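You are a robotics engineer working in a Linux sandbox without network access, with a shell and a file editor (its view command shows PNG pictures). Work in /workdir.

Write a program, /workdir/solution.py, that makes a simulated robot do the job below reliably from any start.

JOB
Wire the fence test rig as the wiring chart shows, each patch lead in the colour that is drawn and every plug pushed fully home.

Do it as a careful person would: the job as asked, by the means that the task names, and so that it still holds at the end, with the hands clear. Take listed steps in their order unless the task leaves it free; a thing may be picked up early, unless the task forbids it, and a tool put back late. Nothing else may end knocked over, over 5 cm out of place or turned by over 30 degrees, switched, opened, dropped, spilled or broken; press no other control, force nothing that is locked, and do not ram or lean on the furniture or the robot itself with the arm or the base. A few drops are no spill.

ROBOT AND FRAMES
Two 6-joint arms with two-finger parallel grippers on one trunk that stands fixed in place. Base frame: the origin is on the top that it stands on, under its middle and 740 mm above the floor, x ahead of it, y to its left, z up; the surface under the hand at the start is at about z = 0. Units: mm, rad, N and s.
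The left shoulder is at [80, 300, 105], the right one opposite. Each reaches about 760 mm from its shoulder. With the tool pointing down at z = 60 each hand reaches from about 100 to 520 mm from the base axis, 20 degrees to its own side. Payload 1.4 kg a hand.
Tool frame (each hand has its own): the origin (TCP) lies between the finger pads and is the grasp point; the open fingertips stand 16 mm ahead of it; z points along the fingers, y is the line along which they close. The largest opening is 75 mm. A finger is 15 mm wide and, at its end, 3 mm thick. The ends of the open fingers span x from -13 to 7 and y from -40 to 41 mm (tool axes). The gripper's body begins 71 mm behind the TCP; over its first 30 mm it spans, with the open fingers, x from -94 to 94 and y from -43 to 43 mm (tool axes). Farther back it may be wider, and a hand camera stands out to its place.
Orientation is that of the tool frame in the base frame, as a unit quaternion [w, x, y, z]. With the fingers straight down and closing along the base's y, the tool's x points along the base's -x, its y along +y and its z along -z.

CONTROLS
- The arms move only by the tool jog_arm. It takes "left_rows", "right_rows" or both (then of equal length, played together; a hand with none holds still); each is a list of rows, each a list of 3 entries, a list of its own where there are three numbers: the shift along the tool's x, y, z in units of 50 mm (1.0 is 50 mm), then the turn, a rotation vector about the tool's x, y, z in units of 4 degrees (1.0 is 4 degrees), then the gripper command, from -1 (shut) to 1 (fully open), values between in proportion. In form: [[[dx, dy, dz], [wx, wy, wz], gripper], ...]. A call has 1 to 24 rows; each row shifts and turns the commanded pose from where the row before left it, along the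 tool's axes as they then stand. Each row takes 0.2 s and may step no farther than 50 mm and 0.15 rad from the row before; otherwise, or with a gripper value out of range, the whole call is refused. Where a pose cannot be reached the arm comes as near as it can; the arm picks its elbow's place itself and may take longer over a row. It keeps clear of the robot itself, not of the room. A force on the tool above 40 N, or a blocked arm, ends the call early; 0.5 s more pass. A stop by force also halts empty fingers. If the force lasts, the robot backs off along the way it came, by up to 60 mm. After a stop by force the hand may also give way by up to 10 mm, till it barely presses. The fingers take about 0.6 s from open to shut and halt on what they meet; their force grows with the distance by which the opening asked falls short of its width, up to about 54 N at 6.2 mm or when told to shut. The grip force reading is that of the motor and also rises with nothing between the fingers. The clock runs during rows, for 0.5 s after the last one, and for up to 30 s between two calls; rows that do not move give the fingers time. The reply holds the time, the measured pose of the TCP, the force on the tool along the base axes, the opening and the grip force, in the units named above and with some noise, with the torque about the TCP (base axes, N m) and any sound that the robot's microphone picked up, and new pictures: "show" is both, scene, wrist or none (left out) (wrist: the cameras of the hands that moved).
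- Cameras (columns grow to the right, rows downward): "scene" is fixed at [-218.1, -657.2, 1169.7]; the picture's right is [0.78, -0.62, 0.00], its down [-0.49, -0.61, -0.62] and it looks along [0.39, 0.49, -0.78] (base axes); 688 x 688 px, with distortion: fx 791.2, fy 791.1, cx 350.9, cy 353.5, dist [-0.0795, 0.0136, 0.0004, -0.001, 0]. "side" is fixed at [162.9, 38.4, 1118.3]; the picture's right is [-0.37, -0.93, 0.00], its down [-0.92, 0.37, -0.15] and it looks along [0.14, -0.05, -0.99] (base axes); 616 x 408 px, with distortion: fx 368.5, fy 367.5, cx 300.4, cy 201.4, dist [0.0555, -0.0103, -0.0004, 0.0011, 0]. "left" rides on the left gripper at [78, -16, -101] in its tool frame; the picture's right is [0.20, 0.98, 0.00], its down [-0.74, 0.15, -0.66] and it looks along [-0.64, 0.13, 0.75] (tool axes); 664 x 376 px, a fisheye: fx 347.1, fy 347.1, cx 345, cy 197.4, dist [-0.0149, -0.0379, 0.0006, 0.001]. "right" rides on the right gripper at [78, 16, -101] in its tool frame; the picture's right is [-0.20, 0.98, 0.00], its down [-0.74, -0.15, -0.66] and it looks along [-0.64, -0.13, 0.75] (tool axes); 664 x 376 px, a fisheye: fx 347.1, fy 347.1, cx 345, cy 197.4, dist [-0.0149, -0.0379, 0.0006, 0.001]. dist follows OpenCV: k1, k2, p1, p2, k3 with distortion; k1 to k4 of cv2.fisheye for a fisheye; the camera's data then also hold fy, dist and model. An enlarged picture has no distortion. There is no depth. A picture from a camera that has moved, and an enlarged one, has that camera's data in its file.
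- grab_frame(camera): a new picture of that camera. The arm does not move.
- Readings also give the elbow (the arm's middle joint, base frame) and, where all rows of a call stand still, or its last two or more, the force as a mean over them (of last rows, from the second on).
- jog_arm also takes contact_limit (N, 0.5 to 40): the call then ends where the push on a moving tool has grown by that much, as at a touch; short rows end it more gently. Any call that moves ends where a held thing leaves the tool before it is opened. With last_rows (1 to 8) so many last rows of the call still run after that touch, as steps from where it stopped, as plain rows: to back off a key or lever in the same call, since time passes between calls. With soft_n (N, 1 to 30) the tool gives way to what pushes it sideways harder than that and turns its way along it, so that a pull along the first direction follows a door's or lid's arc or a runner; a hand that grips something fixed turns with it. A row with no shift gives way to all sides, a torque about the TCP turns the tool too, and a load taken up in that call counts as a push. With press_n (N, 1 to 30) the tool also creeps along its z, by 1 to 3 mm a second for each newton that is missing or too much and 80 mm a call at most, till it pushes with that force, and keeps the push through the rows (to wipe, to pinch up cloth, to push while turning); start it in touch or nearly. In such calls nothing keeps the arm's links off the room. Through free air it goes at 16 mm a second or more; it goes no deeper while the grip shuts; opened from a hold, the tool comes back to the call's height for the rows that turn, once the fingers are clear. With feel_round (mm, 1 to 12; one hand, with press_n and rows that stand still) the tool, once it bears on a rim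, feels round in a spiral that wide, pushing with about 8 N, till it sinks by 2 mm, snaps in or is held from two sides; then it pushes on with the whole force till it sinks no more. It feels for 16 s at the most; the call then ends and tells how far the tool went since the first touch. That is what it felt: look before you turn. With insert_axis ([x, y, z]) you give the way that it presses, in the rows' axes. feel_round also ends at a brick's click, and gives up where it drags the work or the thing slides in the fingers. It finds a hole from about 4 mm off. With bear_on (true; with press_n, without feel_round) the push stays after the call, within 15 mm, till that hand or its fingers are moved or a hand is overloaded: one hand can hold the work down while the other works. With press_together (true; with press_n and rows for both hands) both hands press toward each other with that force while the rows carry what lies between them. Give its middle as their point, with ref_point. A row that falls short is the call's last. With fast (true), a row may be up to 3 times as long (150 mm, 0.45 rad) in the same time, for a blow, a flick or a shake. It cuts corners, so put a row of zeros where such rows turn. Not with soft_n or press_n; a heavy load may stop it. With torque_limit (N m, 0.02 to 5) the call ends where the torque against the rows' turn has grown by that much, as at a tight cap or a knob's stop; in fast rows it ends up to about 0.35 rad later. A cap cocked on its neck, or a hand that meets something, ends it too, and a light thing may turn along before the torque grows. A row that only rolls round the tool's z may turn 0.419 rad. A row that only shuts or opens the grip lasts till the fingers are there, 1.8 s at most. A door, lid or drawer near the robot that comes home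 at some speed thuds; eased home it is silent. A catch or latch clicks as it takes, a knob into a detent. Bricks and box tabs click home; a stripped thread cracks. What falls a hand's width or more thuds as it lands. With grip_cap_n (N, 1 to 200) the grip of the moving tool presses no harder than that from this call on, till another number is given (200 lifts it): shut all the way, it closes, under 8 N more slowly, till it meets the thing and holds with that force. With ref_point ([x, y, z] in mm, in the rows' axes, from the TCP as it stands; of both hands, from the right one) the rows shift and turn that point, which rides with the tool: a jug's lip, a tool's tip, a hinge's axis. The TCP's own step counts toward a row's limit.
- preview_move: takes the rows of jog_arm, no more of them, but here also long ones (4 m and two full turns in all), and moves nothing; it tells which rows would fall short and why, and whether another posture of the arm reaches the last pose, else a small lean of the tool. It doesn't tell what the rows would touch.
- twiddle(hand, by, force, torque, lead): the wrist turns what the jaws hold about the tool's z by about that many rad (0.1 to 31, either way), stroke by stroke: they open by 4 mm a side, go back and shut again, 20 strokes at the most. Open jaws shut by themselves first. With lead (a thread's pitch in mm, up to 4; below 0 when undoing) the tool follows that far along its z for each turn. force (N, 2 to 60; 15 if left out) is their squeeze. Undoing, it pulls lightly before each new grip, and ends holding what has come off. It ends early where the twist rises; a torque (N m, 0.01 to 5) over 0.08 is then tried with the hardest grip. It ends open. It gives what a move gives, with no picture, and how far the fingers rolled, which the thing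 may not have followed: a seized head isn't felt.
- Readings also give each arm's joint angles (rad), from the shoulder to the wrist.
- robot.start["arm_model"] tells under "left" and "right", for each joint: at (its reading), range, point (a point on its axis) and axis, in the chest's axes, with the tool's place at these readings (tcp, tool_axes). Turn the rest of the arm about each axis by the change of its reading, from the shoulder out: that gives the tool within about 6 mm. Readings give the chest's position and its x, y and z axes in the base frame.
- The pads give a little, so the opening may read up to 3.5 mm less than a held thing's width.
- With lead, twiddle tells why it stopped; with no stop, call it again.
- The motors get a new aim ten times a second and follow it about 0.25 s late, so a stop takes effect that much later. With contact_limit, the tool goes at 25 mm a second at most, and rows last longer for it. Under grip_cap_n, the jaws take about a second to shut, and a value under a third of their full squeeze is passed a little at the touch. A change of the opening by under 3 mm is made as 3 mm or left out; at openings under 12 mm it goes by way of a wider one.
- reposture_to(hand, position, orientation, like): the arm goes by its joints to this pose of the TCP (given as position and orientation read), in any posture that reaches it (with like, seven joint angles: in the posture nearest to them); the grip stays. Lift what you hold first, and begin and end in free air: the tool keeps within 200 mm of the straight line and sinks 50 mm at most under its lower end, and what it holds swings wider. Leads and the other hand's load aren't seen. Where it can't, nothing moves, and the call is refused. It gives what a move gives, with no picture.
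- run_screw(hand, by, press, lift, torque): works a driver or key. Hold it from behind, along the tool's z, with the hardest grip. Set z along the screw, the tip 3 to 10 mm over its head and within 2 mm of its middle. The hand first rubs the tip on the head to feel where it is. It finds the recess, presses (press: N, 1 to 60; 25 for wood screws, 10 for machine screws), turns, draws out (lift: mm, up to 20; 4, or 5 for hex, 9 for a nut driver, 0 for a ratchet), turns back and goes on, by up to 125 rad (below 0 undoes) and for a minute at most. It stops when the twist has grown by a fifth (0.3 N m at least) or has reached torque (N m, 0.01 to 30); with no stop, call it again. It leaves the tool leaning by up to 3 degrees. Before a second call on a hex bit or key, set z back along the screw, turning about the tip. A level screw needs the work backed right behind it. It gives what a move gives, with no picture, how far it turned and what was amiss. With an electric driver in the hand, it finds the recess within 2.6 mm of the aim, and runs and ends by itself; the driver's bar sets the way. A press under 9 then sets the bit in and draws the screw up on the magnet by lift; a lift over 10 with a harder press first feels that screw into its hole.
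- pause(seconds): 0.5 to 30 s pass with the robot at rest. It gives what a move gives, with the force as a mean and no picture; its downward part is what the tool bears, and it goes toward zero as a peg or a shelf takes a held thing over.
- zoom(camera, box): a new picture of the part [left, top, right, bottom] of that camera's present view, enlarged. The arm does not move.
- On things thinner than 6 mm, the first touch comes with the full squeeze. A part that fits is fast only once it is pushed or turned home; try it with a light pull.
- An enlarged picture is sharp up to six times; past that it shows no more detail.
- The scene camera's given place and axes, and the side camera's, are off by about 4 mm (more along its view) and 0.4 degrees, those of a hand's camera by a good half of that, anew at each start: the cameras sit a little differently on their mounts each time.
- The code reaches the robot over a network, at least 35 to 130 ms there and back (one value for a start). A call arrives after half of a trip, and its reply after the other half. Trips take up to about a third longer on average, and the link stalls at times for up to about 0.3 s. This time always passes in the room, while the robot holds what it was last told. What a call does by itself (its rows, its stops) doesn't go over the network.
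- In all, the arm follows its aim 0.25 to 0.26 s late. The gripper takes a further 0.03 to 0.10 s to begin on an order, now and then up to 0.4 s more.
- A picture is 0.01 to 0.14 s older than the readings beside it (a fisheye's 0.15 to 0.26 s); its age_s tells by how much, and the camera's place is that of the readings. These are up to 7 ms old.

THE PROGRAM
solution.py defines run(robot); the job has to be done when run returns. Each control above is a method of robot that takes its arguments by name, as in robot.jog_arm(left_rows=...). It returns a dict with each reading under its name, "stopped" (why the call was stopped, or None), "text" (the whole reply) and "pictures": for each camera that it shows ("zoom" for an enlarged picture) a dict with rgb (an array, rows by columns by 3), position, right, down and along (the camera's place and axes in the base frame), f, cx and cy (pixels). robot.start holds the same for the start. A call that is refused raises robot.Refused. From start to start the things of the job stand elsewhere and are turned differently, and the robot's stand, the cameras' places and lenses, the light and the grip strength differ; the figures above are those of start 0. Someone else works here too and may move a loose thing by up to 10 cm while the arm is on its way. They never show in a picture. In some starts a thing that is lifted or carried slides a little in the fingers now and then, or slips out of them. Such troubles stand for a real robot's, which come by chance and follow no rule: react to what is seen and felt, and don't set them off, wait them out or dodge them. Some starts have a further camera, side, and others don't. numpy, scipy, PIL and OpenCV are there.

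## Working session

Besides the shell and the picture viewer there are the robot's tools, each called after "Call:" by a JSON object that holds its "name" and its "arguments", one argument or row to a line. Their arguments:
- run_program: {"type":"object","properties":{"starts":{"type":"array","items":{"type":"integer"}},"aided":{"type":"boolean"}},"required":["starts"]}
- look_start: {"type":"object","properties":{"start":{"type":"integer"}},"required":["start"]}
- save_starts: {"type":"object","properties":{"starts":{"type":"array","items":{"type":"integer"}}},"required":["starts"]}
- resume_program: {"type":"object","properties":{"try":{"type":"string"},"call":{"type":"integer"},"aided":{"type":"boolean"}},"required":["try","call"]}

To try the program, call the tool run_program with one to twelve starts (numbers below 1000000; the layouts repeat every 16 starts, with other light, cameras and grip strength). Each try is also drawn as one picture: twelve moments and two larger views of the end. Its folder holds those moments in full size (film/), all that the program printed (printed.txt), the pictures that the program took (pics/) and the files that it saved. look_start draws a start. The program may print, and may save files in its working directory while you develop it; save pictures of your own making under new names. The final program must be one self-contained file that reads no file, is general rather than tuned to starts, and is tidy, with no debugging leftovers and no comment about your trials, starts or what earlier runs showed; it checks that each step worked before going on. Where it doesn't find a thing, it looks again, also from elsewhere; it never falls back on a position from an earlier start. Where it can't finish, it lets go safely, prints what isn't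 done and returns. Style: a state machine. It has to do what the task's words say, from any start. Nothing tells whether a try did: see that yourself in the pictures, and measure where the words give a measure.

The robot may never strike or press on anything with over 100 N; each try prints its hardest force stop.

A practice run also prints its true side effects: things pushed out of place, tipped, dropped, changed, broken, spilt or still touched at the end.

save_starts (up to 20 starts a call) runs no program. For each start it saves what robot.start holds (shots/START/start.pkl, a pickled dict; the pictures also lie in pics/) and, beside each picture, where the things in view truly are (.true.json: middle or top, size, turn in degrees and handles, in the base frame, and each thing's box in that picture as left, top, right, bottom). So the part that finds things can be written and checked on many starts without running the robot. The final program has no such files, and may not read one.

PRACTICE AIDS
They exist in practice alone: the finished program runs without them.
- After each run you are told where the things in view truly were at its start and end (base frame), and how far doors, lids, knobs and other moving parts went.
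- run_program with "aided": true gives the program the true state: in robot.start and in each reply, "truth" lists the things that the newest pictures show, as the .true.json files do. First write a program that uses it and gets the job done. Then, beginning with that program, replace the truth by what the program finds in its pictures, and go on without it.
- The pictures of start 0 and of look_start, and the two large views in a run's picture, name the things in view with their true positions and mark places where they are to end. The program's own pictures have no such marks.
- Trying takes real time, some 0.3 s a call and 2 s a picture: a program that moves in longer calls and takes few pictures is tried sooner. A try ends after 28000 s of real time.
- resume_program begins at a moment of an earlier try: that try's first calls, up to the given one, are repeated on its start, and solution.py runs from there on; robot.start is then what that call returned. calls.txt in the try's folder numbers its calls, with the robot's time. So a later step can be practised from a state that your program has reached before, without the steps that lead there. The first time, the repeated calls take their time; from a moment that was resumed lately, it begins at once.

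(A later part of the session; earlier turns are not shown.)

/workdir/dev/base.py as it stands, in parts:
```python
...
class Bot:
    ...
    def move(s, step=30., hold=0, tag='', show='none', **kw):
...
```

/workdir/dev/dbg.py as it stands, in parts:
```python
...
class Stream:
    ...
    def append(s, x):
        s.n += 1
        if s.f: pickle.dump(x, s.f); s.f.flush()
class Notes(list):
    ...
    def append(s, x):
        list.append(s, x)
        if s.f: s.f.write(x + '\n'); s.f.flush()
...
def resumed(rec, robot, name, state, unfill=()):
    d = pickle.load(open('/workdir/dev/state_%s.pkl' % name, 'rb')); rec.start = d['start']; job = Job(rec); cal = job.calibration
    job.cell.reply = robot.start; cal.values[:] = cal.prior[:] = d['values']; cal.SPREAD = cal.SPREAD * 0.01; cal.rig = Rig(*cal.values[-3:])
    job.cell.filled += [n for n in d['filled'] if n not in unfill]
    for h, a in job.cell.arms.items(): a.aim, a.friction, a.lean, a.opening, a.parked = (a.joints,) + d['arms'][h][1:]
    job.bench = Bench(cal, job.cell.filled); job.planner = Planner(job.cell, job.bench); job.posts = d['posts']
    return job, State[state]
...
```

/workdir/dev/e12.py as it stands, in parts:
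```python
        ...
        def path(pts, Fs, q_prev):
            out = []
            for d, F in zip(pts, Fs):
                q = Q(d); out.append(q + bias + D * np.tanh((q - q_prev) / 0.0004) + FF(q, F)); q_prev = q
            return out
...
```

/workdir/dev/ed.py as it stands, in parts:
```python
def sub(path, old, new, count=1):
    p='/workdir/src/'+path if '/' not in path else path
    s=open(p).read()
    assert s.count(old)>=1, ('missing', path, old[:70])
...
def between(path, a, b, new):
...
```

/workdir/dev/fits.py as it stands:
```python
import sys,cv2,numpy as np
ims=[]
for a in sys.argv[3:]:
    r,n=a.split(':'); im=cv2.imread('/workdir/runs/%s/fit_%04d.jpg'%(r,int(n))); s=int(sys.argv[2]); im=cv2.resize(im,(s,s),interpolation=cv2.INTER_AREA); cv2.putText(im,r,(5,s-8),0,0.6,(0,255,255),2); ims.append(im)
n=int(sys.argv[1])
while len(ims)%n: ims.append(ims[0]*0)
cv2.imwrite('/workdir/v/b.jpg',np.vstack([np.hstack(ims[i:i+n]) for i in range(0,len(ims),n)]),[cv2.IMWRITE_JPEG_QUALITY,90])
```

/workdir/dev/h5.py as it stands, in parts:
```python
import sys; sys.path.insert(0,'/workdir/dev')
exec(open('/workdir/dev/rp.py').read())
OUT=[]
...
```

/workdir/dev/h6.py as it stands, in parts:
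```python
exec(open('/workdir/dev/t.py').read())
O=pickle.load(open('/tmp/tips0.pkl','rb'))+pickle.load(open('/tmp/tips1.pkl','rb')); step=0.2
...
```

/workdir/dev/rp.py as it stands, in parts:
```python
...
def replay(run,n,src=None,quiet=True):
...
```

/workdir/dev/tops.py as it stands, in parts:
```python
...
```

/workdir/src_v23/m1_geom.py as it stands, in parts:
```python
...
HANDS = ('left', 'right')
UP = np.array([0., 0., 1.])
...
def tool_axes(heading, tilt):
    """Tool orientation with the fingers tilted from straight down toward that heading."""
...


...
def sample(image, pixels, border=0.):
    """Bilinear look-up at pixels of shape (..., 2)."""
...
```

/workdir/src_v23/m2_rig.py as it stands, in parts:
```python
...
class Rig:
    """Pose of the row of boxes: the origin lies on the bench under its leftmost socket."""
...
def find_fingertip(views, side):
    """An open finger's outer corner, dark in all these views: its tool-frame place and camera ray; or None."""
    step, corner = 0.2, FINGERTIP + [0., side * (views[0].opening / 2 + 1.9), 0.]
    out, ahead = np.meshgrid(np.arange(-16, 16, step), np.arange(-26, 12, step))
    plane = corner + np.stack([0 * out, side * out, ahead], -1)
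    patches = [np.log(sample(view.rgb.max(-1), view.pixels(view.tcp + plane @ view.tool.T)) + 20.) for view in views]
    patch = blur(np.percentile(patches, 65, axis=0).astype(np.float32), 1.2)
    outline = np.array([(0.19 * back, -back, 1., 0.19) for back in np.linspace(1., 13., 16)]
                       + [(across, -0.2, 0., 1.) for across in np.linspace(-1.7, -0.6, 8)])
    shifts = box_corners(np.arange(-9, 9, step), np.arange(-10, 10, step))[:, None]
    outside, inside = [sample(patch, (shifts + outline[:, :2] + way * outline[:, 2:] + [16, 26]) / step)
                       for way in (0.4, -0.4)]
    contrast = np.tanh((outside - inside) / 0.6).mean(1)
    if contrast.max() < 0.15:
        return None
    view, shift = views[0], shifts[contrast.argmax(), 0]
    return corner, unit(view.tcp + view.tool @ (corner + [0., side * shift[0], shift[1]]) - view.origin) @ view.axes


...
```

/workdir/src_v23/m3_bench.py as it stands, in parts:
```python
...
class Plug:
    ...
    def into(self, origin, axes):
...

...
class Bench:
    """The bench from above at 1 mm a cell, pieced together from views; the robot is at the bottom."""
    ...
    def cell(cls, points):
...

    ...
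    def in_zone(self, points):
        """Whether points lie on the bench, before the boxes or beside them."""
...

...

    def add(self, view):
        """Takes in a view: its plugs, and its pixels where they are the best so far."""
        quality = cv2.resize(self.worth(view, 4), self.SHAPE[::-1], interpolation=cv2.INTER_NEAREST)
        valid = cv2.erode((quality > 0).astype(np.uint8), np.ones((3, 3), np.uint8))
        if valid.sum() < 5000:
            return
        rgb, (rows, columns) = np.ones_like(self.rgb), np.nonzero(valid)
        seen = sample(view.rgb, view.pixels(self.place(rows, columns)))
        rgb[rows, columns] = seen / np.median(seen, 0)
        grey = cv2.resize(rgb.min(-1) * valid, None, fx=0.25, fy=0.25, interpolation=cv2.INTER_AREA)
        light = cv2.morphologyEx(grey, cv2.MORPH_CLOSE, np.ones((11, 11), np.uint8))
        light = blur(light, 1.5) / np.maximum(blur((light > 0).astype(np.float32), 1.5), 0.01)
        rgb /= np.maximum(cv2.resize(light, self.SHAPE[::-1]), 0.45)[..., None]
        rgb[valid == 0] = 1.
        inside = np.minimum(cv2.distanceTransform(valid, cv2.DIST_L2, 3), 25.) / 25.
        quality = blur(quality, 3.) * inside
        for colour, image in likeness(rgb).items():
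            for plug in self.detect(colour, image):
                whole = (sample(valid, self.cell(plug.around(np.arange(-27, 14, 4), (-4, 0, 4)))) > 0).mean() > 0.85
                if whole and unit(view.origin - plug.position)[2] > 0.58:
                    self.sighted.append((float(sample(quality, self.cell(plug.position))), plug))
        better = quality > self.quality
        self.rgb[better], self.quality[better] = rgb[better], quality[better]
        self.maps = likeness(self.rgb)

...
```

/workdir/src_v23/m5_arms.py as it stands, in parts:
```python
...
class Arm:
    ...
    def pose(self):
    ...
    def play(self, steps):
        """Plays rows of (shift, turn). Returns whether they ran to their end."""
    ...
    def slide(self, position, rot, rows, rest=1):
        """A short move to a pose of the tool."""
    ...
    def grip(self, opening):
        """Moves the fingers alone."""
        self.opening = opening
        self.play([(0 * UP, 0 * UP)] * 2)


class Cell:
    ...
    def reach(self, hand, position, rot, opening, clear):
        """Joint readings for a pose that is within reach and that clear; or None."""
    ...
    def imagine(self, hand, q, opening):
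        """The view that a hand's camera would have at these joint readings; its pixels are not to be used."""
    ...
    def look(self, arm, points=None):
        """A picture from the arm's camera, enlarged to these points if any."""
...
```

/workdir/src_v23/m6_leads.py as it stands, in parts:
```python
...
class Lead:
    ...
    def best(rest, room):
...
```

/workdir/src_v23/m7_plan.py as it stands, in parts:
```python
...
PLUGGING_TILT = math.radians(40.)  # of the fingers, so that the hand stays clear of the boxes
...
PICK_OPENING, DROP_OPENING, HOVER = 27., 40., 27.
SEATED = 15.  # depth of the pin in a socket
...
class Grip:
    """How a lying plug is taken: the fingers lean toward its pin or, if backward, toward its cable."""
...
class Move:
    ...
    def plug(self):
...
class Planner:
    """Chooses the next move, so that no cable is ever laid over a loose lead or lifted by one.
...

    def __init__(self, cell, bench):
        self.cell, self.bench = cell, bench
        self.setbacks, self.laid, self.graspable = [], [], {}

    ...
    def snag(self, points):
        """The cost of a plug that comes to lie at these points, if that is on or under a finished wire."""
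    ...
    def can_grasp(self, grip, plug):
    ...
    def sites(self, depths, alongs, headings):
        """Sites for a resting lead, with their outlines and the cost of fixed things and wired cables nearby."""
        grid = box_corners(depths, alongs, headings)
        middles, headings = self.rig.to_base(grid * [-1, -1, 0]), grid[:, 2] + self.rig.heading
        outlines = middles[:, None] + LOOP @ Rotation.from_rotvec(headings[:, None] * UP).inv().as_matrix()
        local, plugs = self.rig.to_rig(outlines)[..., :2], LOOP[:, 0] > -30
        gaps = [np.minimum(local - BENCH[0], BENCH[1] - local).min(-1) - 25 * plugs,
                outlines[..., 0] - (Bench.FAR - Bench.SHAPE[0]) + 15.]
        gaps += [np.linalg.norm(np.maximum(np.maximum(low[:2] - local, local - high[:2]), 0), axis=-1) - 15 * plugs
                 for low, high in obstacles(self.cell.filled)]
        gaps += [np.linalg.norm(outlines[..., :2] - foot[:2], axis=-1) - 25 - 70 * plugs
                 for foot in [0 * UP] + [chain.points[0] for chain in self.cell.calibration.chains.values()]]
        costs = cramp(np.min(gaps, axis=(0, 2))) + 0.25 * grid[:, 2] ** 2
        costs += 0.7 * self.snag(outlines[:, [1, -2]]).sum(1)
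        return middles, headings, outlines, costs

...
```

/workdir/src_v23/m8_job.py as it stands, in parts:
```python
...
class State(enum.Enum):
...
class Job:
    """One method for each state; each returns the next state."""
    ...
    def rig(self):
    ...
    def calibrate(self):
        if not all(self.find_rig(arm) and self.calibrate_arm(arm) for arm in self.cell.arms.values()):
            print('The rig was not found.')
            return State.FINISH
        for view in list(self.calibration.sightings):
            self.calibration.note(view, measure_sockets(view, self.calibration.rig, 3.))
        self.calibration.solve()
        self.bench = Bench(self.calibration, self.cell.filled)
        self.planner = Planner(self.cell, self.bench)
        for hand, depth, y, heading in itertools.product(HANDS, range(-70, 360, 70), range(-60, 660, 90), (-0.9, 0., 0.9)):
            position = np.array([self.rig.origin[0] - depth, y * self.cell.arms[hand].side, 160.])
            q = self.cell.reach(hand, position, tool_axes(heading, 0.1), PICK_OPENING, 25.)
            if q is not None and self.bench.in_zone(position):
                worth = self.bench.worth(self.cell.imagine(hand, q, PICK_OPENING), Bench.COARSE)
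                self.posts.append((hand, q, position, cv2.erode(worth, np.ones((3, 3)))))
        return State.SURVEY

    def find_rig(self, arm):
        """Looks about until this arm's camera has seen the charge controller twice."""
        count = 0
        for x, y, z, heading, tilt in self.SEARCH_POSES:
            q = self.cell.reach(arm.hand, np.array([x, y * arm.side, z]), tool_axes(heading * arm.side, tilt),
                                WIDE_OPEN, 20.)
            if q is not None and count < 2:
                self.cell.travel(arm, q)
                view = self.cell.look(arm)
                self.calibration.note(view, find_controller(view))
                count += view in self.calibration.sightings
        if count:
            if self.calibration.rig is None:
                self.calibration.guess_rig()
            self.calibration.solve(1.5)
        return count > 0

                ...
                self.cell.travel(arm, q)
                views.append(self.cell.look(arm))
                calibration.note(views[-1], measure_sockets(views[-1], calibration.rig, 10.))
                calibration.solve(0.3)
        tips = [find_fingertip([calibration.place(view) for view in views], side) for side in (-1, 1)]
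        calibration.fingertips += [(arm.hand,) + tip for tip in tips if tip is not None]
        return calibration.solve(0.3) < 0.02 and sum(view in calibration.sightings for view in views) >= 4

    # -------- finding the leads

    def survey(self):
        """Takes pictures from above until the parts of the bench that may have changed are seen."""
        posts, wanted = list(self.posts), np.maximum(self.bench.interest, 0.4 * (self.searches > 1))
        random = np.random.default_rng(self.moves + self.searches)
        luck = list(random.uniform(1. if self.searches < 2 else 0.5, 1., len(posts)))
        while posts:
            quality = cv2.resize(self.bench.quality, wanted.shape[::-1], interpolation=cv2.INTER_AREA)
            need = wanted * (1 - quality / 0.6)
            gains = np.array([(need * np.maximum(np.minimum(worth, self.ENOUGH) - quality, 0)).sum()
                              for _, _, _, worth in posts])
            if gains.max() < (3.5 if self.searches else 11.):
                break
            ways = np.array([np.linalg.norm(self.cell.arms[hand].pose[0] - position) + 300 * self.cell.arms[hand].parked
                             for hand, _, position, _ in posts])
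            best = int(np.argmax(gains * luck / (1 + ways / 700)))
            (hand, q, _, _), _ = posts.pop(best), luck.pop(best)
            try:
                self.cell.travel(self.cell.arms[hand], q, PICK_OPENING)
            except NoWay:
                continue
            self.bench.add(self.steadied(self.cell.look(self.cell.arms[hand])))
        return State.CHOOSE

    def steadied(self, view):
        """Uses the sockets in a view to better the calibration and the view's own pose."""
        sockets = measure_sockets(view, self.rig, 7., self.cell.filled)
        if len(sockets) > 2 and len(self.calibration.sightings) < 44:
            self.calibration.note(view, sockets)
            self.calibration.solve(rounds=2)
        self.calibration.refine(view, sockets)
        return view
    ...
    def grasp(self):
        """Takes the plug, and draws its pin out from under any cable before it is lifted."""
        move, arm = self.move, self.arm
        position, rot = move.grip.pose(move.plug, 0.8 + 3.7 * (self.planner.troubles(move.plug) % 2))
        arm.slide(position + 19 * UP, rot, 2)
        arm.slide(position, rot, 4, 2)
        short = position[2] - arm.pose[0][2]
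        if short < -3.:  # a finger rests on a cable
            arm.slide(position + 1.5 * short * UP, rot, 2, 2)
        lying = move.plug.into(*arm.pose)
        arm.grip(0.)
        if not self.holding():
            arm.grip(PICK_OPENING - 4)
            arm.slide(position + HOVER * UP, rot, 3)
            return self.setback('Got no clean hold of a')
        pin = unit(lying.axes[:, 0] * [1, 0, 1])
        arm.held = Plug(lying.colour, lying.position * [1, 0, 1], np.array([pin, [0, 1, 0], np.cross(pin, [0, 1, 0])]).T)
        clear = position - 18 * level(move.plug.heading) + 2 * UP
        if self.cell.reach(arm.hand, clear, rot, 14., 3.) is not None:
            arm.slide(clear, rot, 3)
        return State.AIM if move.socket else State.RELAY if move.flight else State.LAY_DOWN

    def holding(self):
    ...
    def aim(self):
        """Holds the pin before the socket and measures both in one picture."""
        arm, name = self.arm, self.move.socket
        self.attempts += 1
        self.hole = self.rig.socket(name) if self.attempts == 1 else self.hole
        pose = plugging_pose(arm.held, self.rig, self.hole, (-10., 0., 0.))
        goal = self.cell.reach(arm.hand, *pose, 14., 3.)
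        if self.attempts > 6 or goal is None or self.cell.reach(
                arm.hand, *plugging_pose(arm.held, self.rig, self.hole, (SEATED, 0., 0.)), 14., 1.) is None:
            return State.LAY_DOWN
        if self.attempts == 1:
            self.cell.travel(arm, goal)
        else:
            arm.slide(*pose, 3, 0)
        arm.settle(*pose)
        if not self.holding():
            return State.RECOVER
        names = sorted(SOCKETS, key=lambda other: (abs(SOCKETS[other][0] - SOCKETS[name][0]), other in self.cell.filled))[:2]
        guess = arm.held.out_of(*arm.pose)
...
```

View /workdir/v/a.jpg

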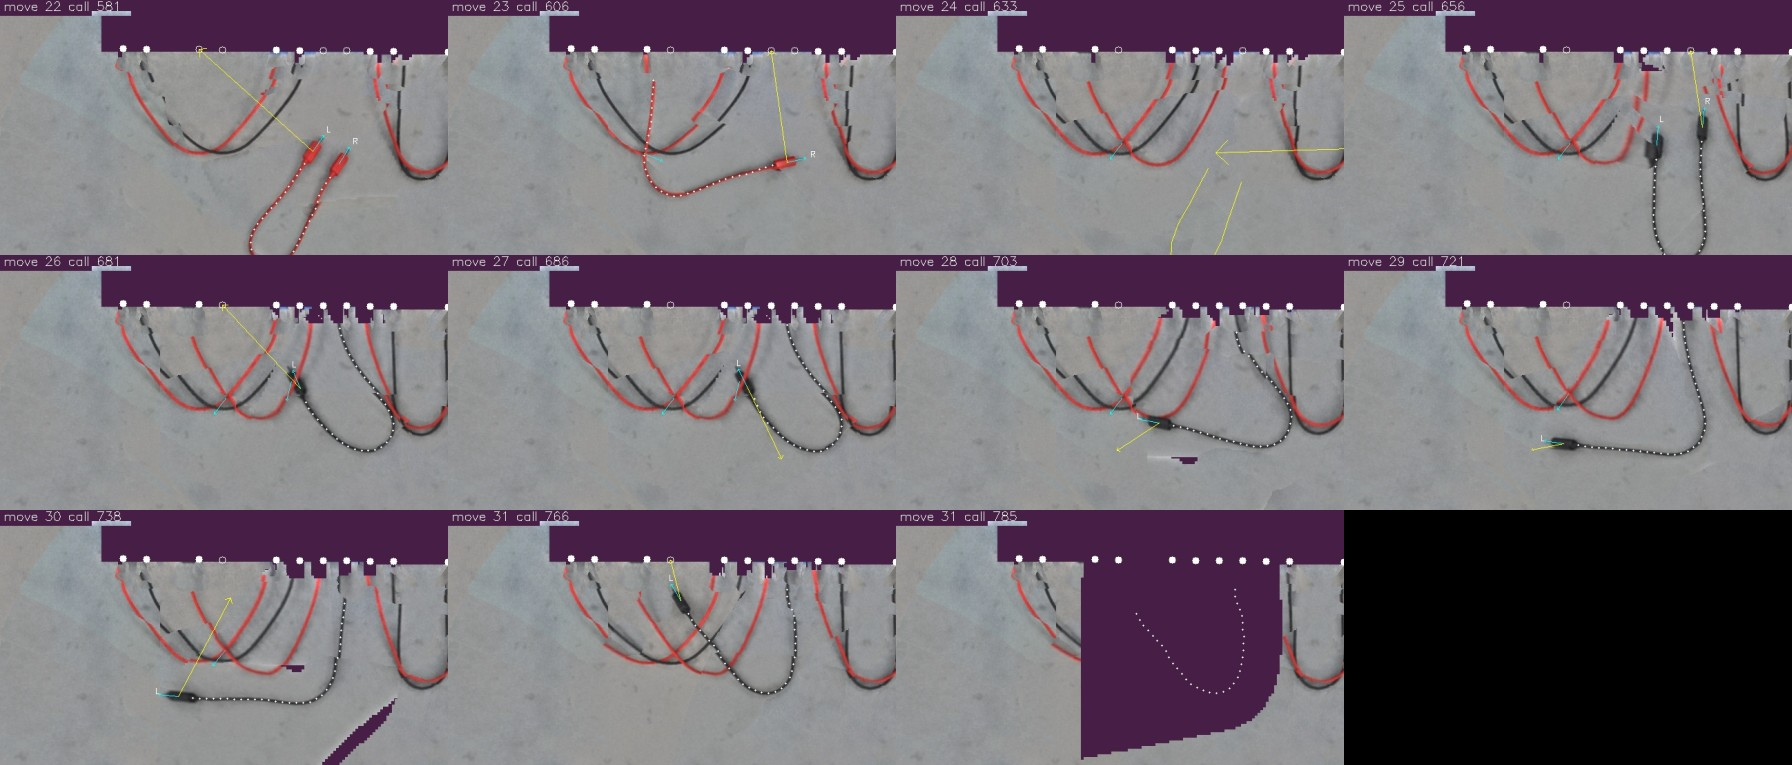

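```bash
cd /workdir; python dev/tops.py 023_start36 460 505 300 800 200 560 1.2; python dev/fits.py 3 500 023_start36:489 023_start39:615 023_start39:432; python - <<'EOF'
import cv2,numpy as np
a,b=cv2.imread('/workdir/v/a.jpg'),cv2.imread('/workdir/v/b.jpg'); w=max(a.shape[1],b.shape[1])
cv2.imwrite('/workdir/v/a.jpg',np.vstack([np.pad(x,((0,0),(0,w-x.shape[1]),(0,0))) for x in (a,b)]))
EOF
```

```text
3
```

View /workdir/v/a.jpg

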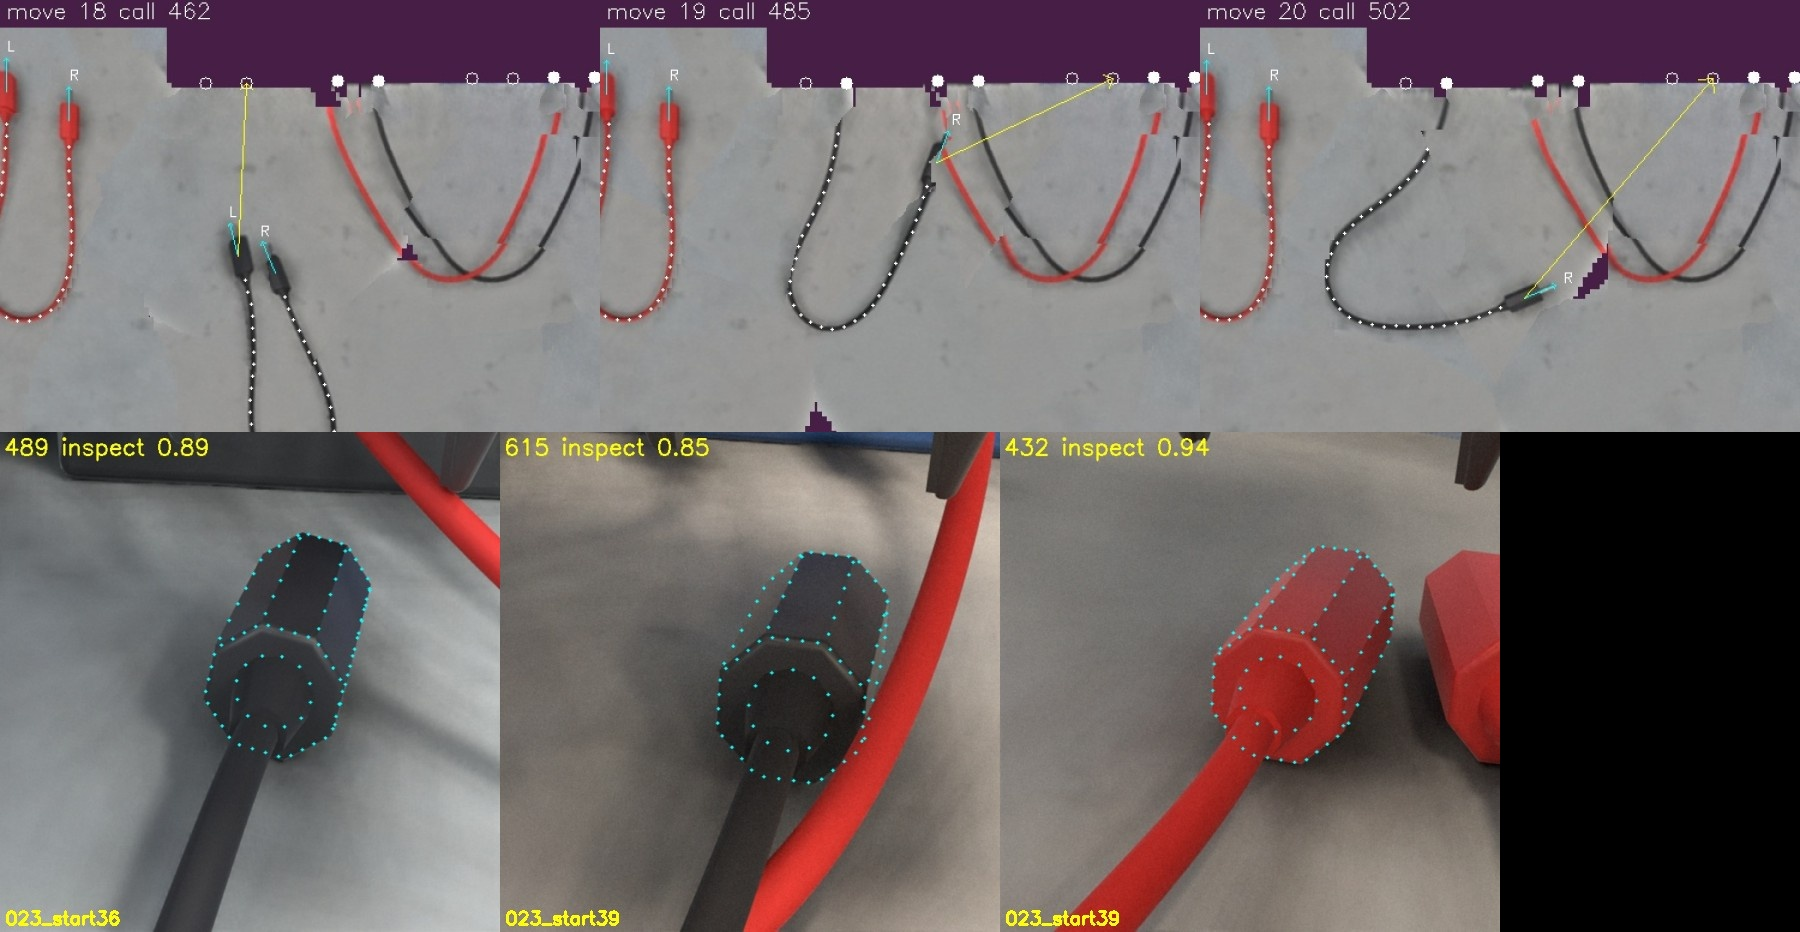

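```bash
cd /workdir; cat > /tmp/e.py <<'EOF'
exec(open('/workdir/dev/ed.py').read())
between('m8_job.py','        for hand, depth, y, heading in itertools.product(HANDS, range(-70','    def find_rig','''        self.posts = list(self.survey_posts())
        return State.SURVEY

''')
sub('m8_job.py','''    # -------- finding the leads

''','''    # -------- finding the leads

    def survey_posts(self):
        """Poses to look at the bench from, each with the worth of its view; far out, the hand has to lean."""
        grid = itertools.product(HANDS, range(-140, 360, 70), range(-60, 660, 90), (-0.9, 0., 0.9))
        for hand, depth, y, heading in grid:
            position = np.array([self.rig.origin[0] - depth, y * self.cell.arms[hand].side, 160.])
            for tilt in (0.1, 0.55) if depth <= 70 else (0.1,):
                q = self.cell.reach(hand, position, tool_axes(heading, tilt), PICK_OPENING, 25.)
                if q is not None and self.bench.in_zone(position):
                    worth = self.bench.worth(self.cell.imagine(hand, q, PICK_OPENING), Bench.COARSE)
                    yield hand, q, position, cv2.erode(worth, np.ones((3, 3)))
                    break

''')
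sub('m8_job.py','''            self.bench.add(self.steadied(self.cell.look(self.cell.arms[hand])))
''','''            self.bench.add(self.steadied(self.cell.look(self.cell.arms[hand])), 0.58 if self.searches < 3 else 0.45)
''')
sub('m3_bench.py','''    def add(self, view):
        """Takes in a view: its plugs, and its pixels where they are the best so far."""''','''    def add(self, view, steepness):
        """Takes in a view: the plugs that it shows at least that steeply, and its pixels where they are the best."""''')
sub('m3_bench.py','[2] > 0.58:','[2] > steepness:')
sub('m2_rig.py','np.percentile(patches, 65, axis=0).astype','np.max(patches, 0).astype')
sub('m2_rig.py','contrast.max() < 0.15','contrast.max() < 0.4')
sub('m8_job.py','''            arm.slide(position + 1.5 * short * UP, rot, 2, 2)
        lying = move.plug.into(*arm.pose)
        arm.grip(0.)
        if not self.holding():
''','''            arm.slide(position + 1.5 * short * UP, rot, 2, 2)
            position[2] = max(position[2], arm.pose[0][2] - 1.)
            arm.slide(position, rot, 2)
        lying = move.plug.into(*arm.pose)
        if not (arm.grip(0.) and self.holding()):
''')
sub('m5_arms.py','''        """Moves the fingers alone."""
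        self.opening = opening
        self.play(''','''        """Moves the fingers alone. False if that was stopped."""
        self.opening = opening
        return self.play(''')
sub('m8_job.py','''            return State.CHOOSE
        return State.GRASP
''','''            return State.CHOOSE
        pitch = math.asin(plug.axes[2, 0])
        for share in (1., 0.7, 0.4) if move.socket and move.grip == Grip(arm.hand) and abs(pitch) > 0.2 else ():
            leaning = Grip(arm.hand, PLUGGING_TILT + share * pitch)  # a plug tipped by a cable is taken as it lies
            if self.planner.can_grasp(leaning, plug):
                move.grip = leaning
                return State.INSPECT
        return State.GRASP
''')
sub('m8_job.py','''(SEATED, 0., 0.)), 14., 1.) is None:
            return State.LAY_DOWN''','''(SEATED, 0., 0.)), 14., 1.) is None:
            self.planner.setbacks.append(self.move.plug.position)
            return State.LAY_DOWN''')
EOF
python /tmp/e.py; bash dev/mk.sh; cat > dev/h7.py <<'EOF'
import sys; sys.path.insert(0,'/workdir/dev')
exec(open('/workdir/dev/rp.py').read())
ims=[]
for RN in sys.argv[1:]:
    old=replay(RN,66); vals=old.calibration.values.copy(); st=old.cell.robot.start; oldposts=old.posts
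    exec(open('/workdir/dev/t.py').read())
    class R: start=st
    j=Job(R); j.calibration.values[:]=vals; j.calibration.rig=Rig(*vals[-3:]); j.bench=Bench(j.calibration,j.cell.filled)
    t=time.time(); P=list(j.survey_posts()); sys.stderr.write('%d %d %.1f\n'%(len(oldposts),len(P),time.time()-t))
    ims.append(np.hstack([cv2.resize(cv2.applyColorMap(np.clip(np.max([p[3] for p in Q],0)*255,0,255).astype(np.uint8),cv2.COLORMAP_JET),None,fx=9,fy=9,interpolation=0) for Q in (oldposts,P)]))
cv2.imwrite('/workdir/v/a.jpg',np.vstack(ims))
EOF
export OMP_NUM_THREADS=1; python dev/h7.py 023_start34 023_start39
```

```text
2451 solution.py106 161 2.6
102 129 2.5
```

View /workdir/v/a.jpg

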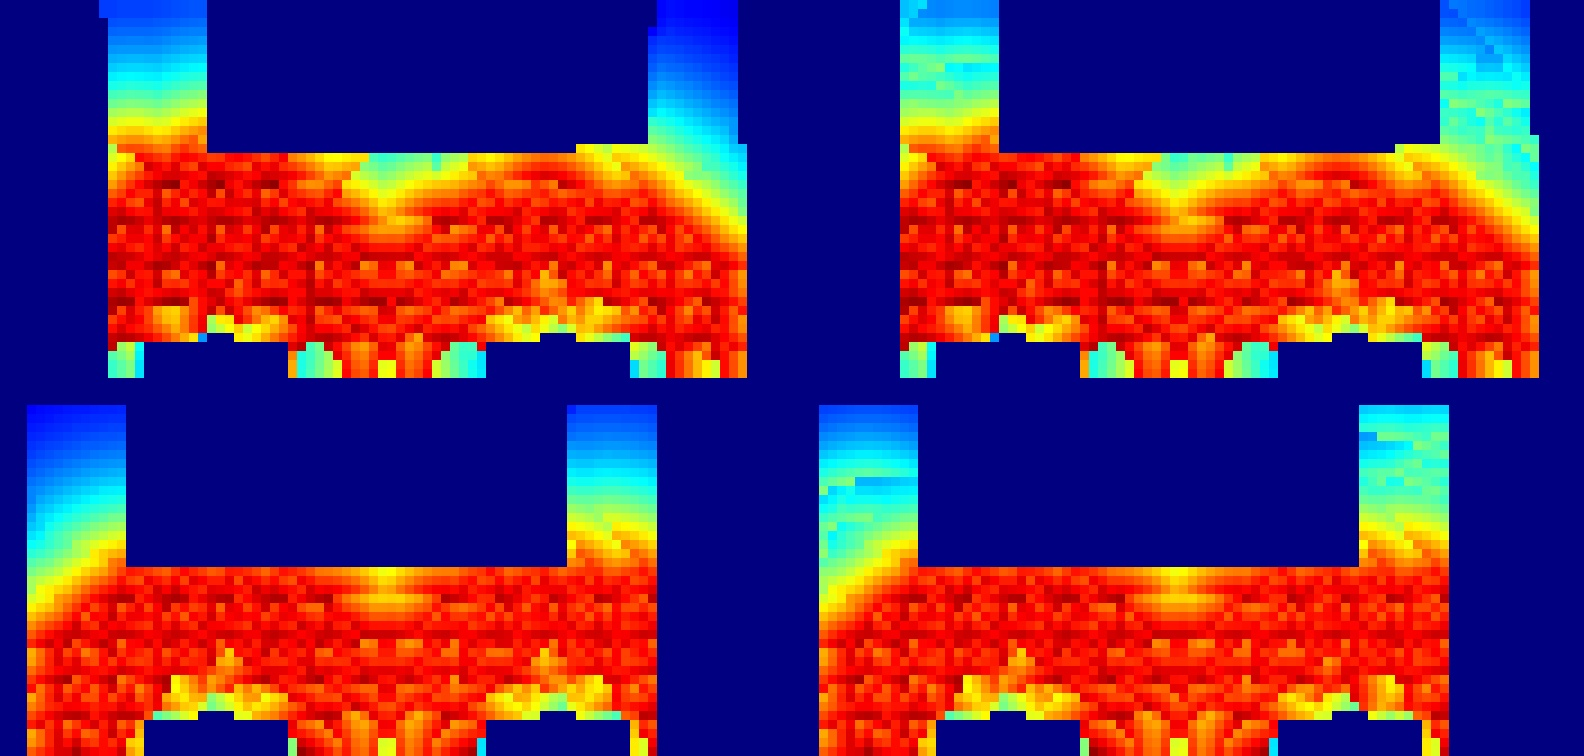

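```bash
cd /workdir; cat > /tmp/e.py <<'EOF'
exec(open('/workdir/dev/ed.py').read())
sub('m8_job.py','for tilt in (0.1, 0.55) if','for tilt in (0.1, 0.3, 0.55) if')
sub('m8_job.py','''        self.planner = Planner(self.cell, self.bench)
        self.posts = list(self.survey_posts())
''','''        self.posts = list(self.survey_posts())
        self.planner = Planner(self.cell, self.bench, np.max([worth for _, _, _, worth in self.posts], 0))
''')
sub('m7_plan.py','''    def __init__(self, cell, bench):
        self.cell, self.bench = cell, bench
''','''    def __init__(self, cell, bench, visibility):
        self.cell, self.bench, self.visibility = cell, bench, visibility
''')
sub('m7_plan.py','''        costs += 0.7 * self.snag(outlines[:, [1, -2]]).sum(1)
''','''        ends = outlines[:, [1, -2]]
        seen = sample(self.visibility, (Bench.cell(ends) + 0.5) / Bench.COARSE - 0.5)
        costs += (0.7 * self.snag(ends) + 15. * np.maximum(0.4 - seen, 0.)).sum(1)
''')
sub('/workdir/dev/dbg.py',"job.planner = Planner(job.cell, job.bench); job.posts = d['posts']","job.posts = list(job.survey_posts()); job.planner = Planner(job.cell, job.bench, np.max([p[3] for p in job.posts], 0))")
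EOF
python /tmp/e.py; bash dev/mk.sh; export OMP_NUM_THREADS=1; python dev/h7.py 023_start34 023_start39; cat dev/ps.py | head -40; cat dev/mkstate.py
```

```text
2453 solution.py
"""planner dry run with ideal outcomes"""
exec(open('/workdir/dev/t.py').read())
TINT={'red':(1.5,.25,.25),'black':(.3,.3,.3),'green':(.3,.95,.4),'yellow':(1.7,1.4,.15)}
def setup(s):
    class R: start=pickle.load(open('/workdir/shots/%d/start.pkl'%s,'rb'))
    d=pickle.load(open('/workdir/dev/first%d.pkl'%s,'rb')); cell=Cell(R); cal=cell.calibration; cal.values[-3:]=d['values'][-3:]; cal.rig=Rig(*d['values'][-3:])
    b=Bench(cal,cell.filled); h,w=d['quality'].shape; o=(slice(160,None),slice(32,32+1344)) if h==512 else (slice(None),)*2
    b.rgb[o]=d['rgb']; b.quality[o]=d['quality']; b.maps=likeness(b.rgb); b.sighted=[(q,Plug(c,p,a,sc)) for q,c,p,a,sc in d['sighted']]
    return cell,b,Planner(cell,b)
P=lambda p: tuple(int(round(x)) for x in Bench.cell(np.asarray(p)[:2]))
def draw(b,rig,stack):
    b.rgb[:]=1; b.quality[:]=1
    for l in stack:
        cv2.polylines(b.rgb,[np.array([P(p) for p in l.path])],False,TINT[l.colour],4)
        for k in l.loose: cv2.fillConvexPoly(b.rgb,np.array([P(p) for p in l.ends[k].around((-13,13),(-7,7))[[0,1,3,2]]]),TINT[l.colour])
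    b.maps=likeness(b.rgb)
def image(b,rig,txt):
    im=np.clip(b.rgb[...,::-1]*150,0,255).astype(np.uint8).copy()
    for lo,hi in BOXES: cv2.polylines(im,[np.array([P(p) for p in rig.to_base(box_corners((lo[0],hi[0]),(lo[1],hi[1]),(0,)))[[0,1,3,2]]])],True,(255,255,255),2)
    cv2.polylines(im,[np.array([P(p) for p in rig.to_base(box_corners((-540,330),(-935,265),(0,)))[[0,1,3,2]]])],True,(0,0,0),2)
    for y in (300,-300): cv2.circle(im,P((80,y)),45,(0,0,0),2)
    cv2.putText(im,txt,(300,40),0,1.3,(255,255,255),2); return im
def dry(s,noise=0.,seed=0):
    rng=np.random.default_rng(seed)
    cell,b,pl=setup(s); rig=cell.calibration.rig
    leads=[l for c in COLOURS for l in find_leads(b,c,[])]
    name={l:'%s%d'%(l.colour[0].upper() if l.colour!='black' else 'K',rig.along(l.ends[0].position)+25) for l in leads}
    cov={l:pl.covers(l,leads) for l in leads}
    print('start',s,'covers',{name[l]:{name.get(o):len(p) for o,p in c.items()} for l,c in cov.items() if c})
    stack=sorted(leads,key=lambda l:-sum(map(len,cov[l].values()))); out=[]; ims=[]; t0=time.process_time(); n=0
    while len(cell.filled)<16 and n<45:
        n+=1; m=pl.choose([l for l in stack if l.loose])
        if m is None: out.append('NONE'); ims.append(image(b,rig,'none')); break
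        l=m.lead
        if m.socket:
            wire=next(w for w in CHART if m.socket in w)
            if len(l.loose)==2:
                first=m.plug; l.ends=pl.aftermath(l,m.end,wire).ends; o=l.ends[1-m.end]; a,c=end_point(rig,m.socket),o.at(-21.)
                t=np.linspace(0,1,60)[:,None]; l.path=((1-t)**3*c+3*(1-t)**2*t*o.at(-150.)+3*(1-t)*t*t*(a-190*rig.axes[:,0])+t**3*a)[:,:2]
                sn=pl.snag(np.array([first.position,o.position,o.at(18.)])); out.append('%s>W%d%s'%(name[l],CHART.index(wire)+1,'!%.1f,%.1f'%(sn[0],sn[1:].max()) if sn.max()>0.6 else ''))
import sys; sys.path.insert(0,'/workdir/dev')
exec(open('/workdir/dev/rp.py').read())
run_,n_=sys.argv[1],int(sys.argv[2]); job=replay(run_,n_)
pickle.dump(dict(start=job.cell.robot.start,values=job.calibration.values,filled=list(job.cell.filled),posts=job.posts,
  arms={h:(a.aim,a.friction,a.lean,a.opening,a.parked) for h,a in job.cell.arms.items()}),open('/workdir/dev/state_%s_%d.pkl'%(run_,n_),'wb'))
sys.stderr.write(str(job.cell.filled)+str([(a.aim-a.joints).round(3) for a in job.cell.arms.values()])+'\n')106 161 5.4
102 133 3.0
```

View /workdir/v/a.jpg

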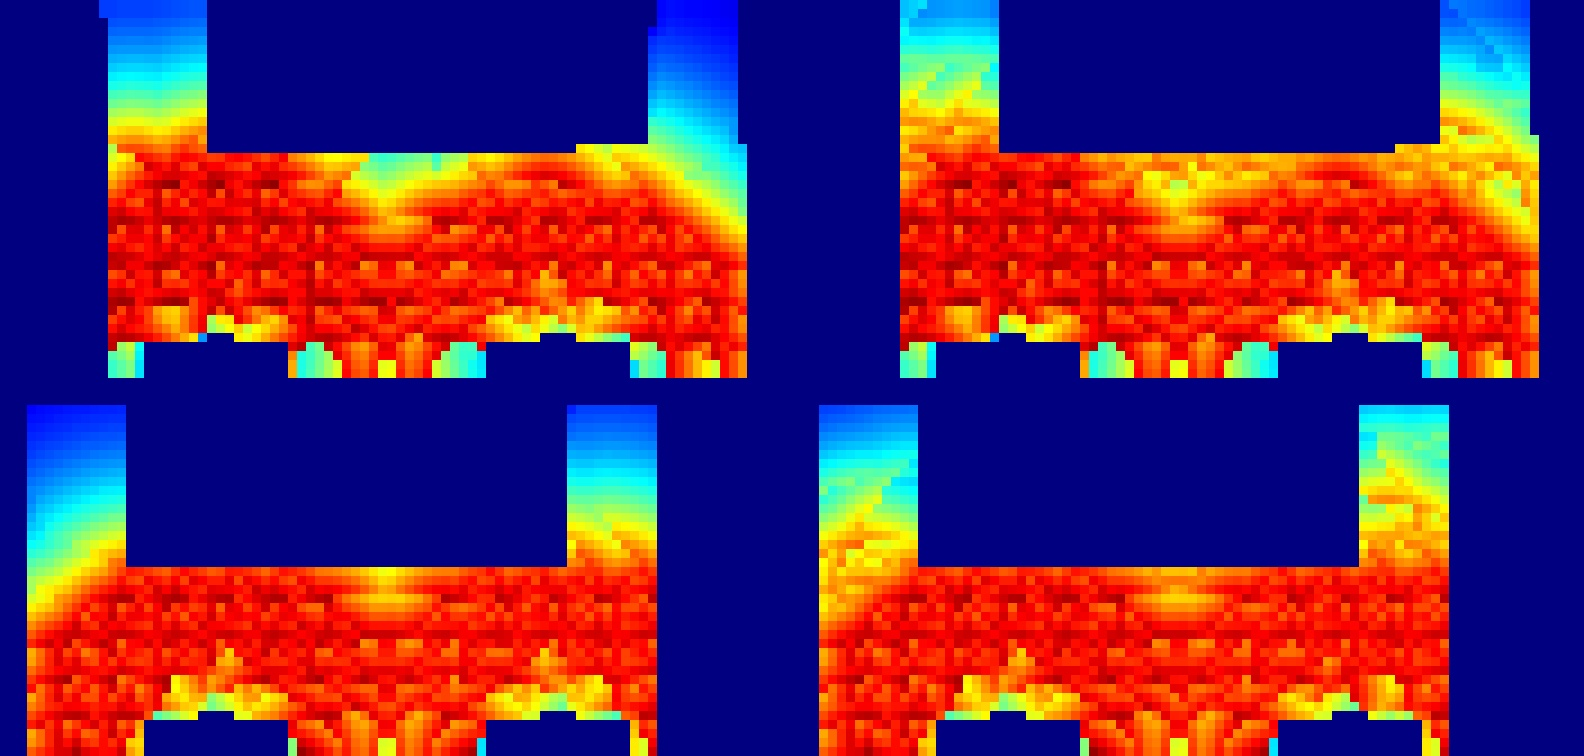

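```bash
cd /workdir; wc -l src/*.py; ls; cat dev/mk.sh; cat dev/n.sh
```

```text
   221 src/m1_geom.py
   340 src/m2_rig.py
   251 src/m3_bench.py
   200 src/m4_fit.py
   241 src/m5_arms.py
    95 src/m6_leads.py
   476 src/m7_plan.py
   500 src/m8_job.py
  2324 total
__pycache__
dev
pics
runs
shots
solution.py
src
src_v17
src_v19
src_v20
src_v22
src_v23
start0
v
#!/bin/bash
# usage: mk.sh [python statements appended]
cd /workdir; cat src/m*.py dev/dbg.py > solution.py; for a in "$@"; do echo "$a" >> solution.py; done; python -m py_compile solution.py && wc -l solution.py
#!/bin/bash
# brief notes
grep -h "MOVE\|PRINT\|STOP\|real \|press ->\|seek -> AIM\|aim -> [ALR]\|inspect -> C\|release -> P" /workdir/runs/$1/notes.txt | grep -v "press -> RELEASE" | sed 's/choose -> INSPECT //; s/cpu=[0-9.]* calls=[0-9]* //; s/; the commanded pose is now the measured one//' | grep -v "out of reach\|survey: the" | cut -c1-150
```

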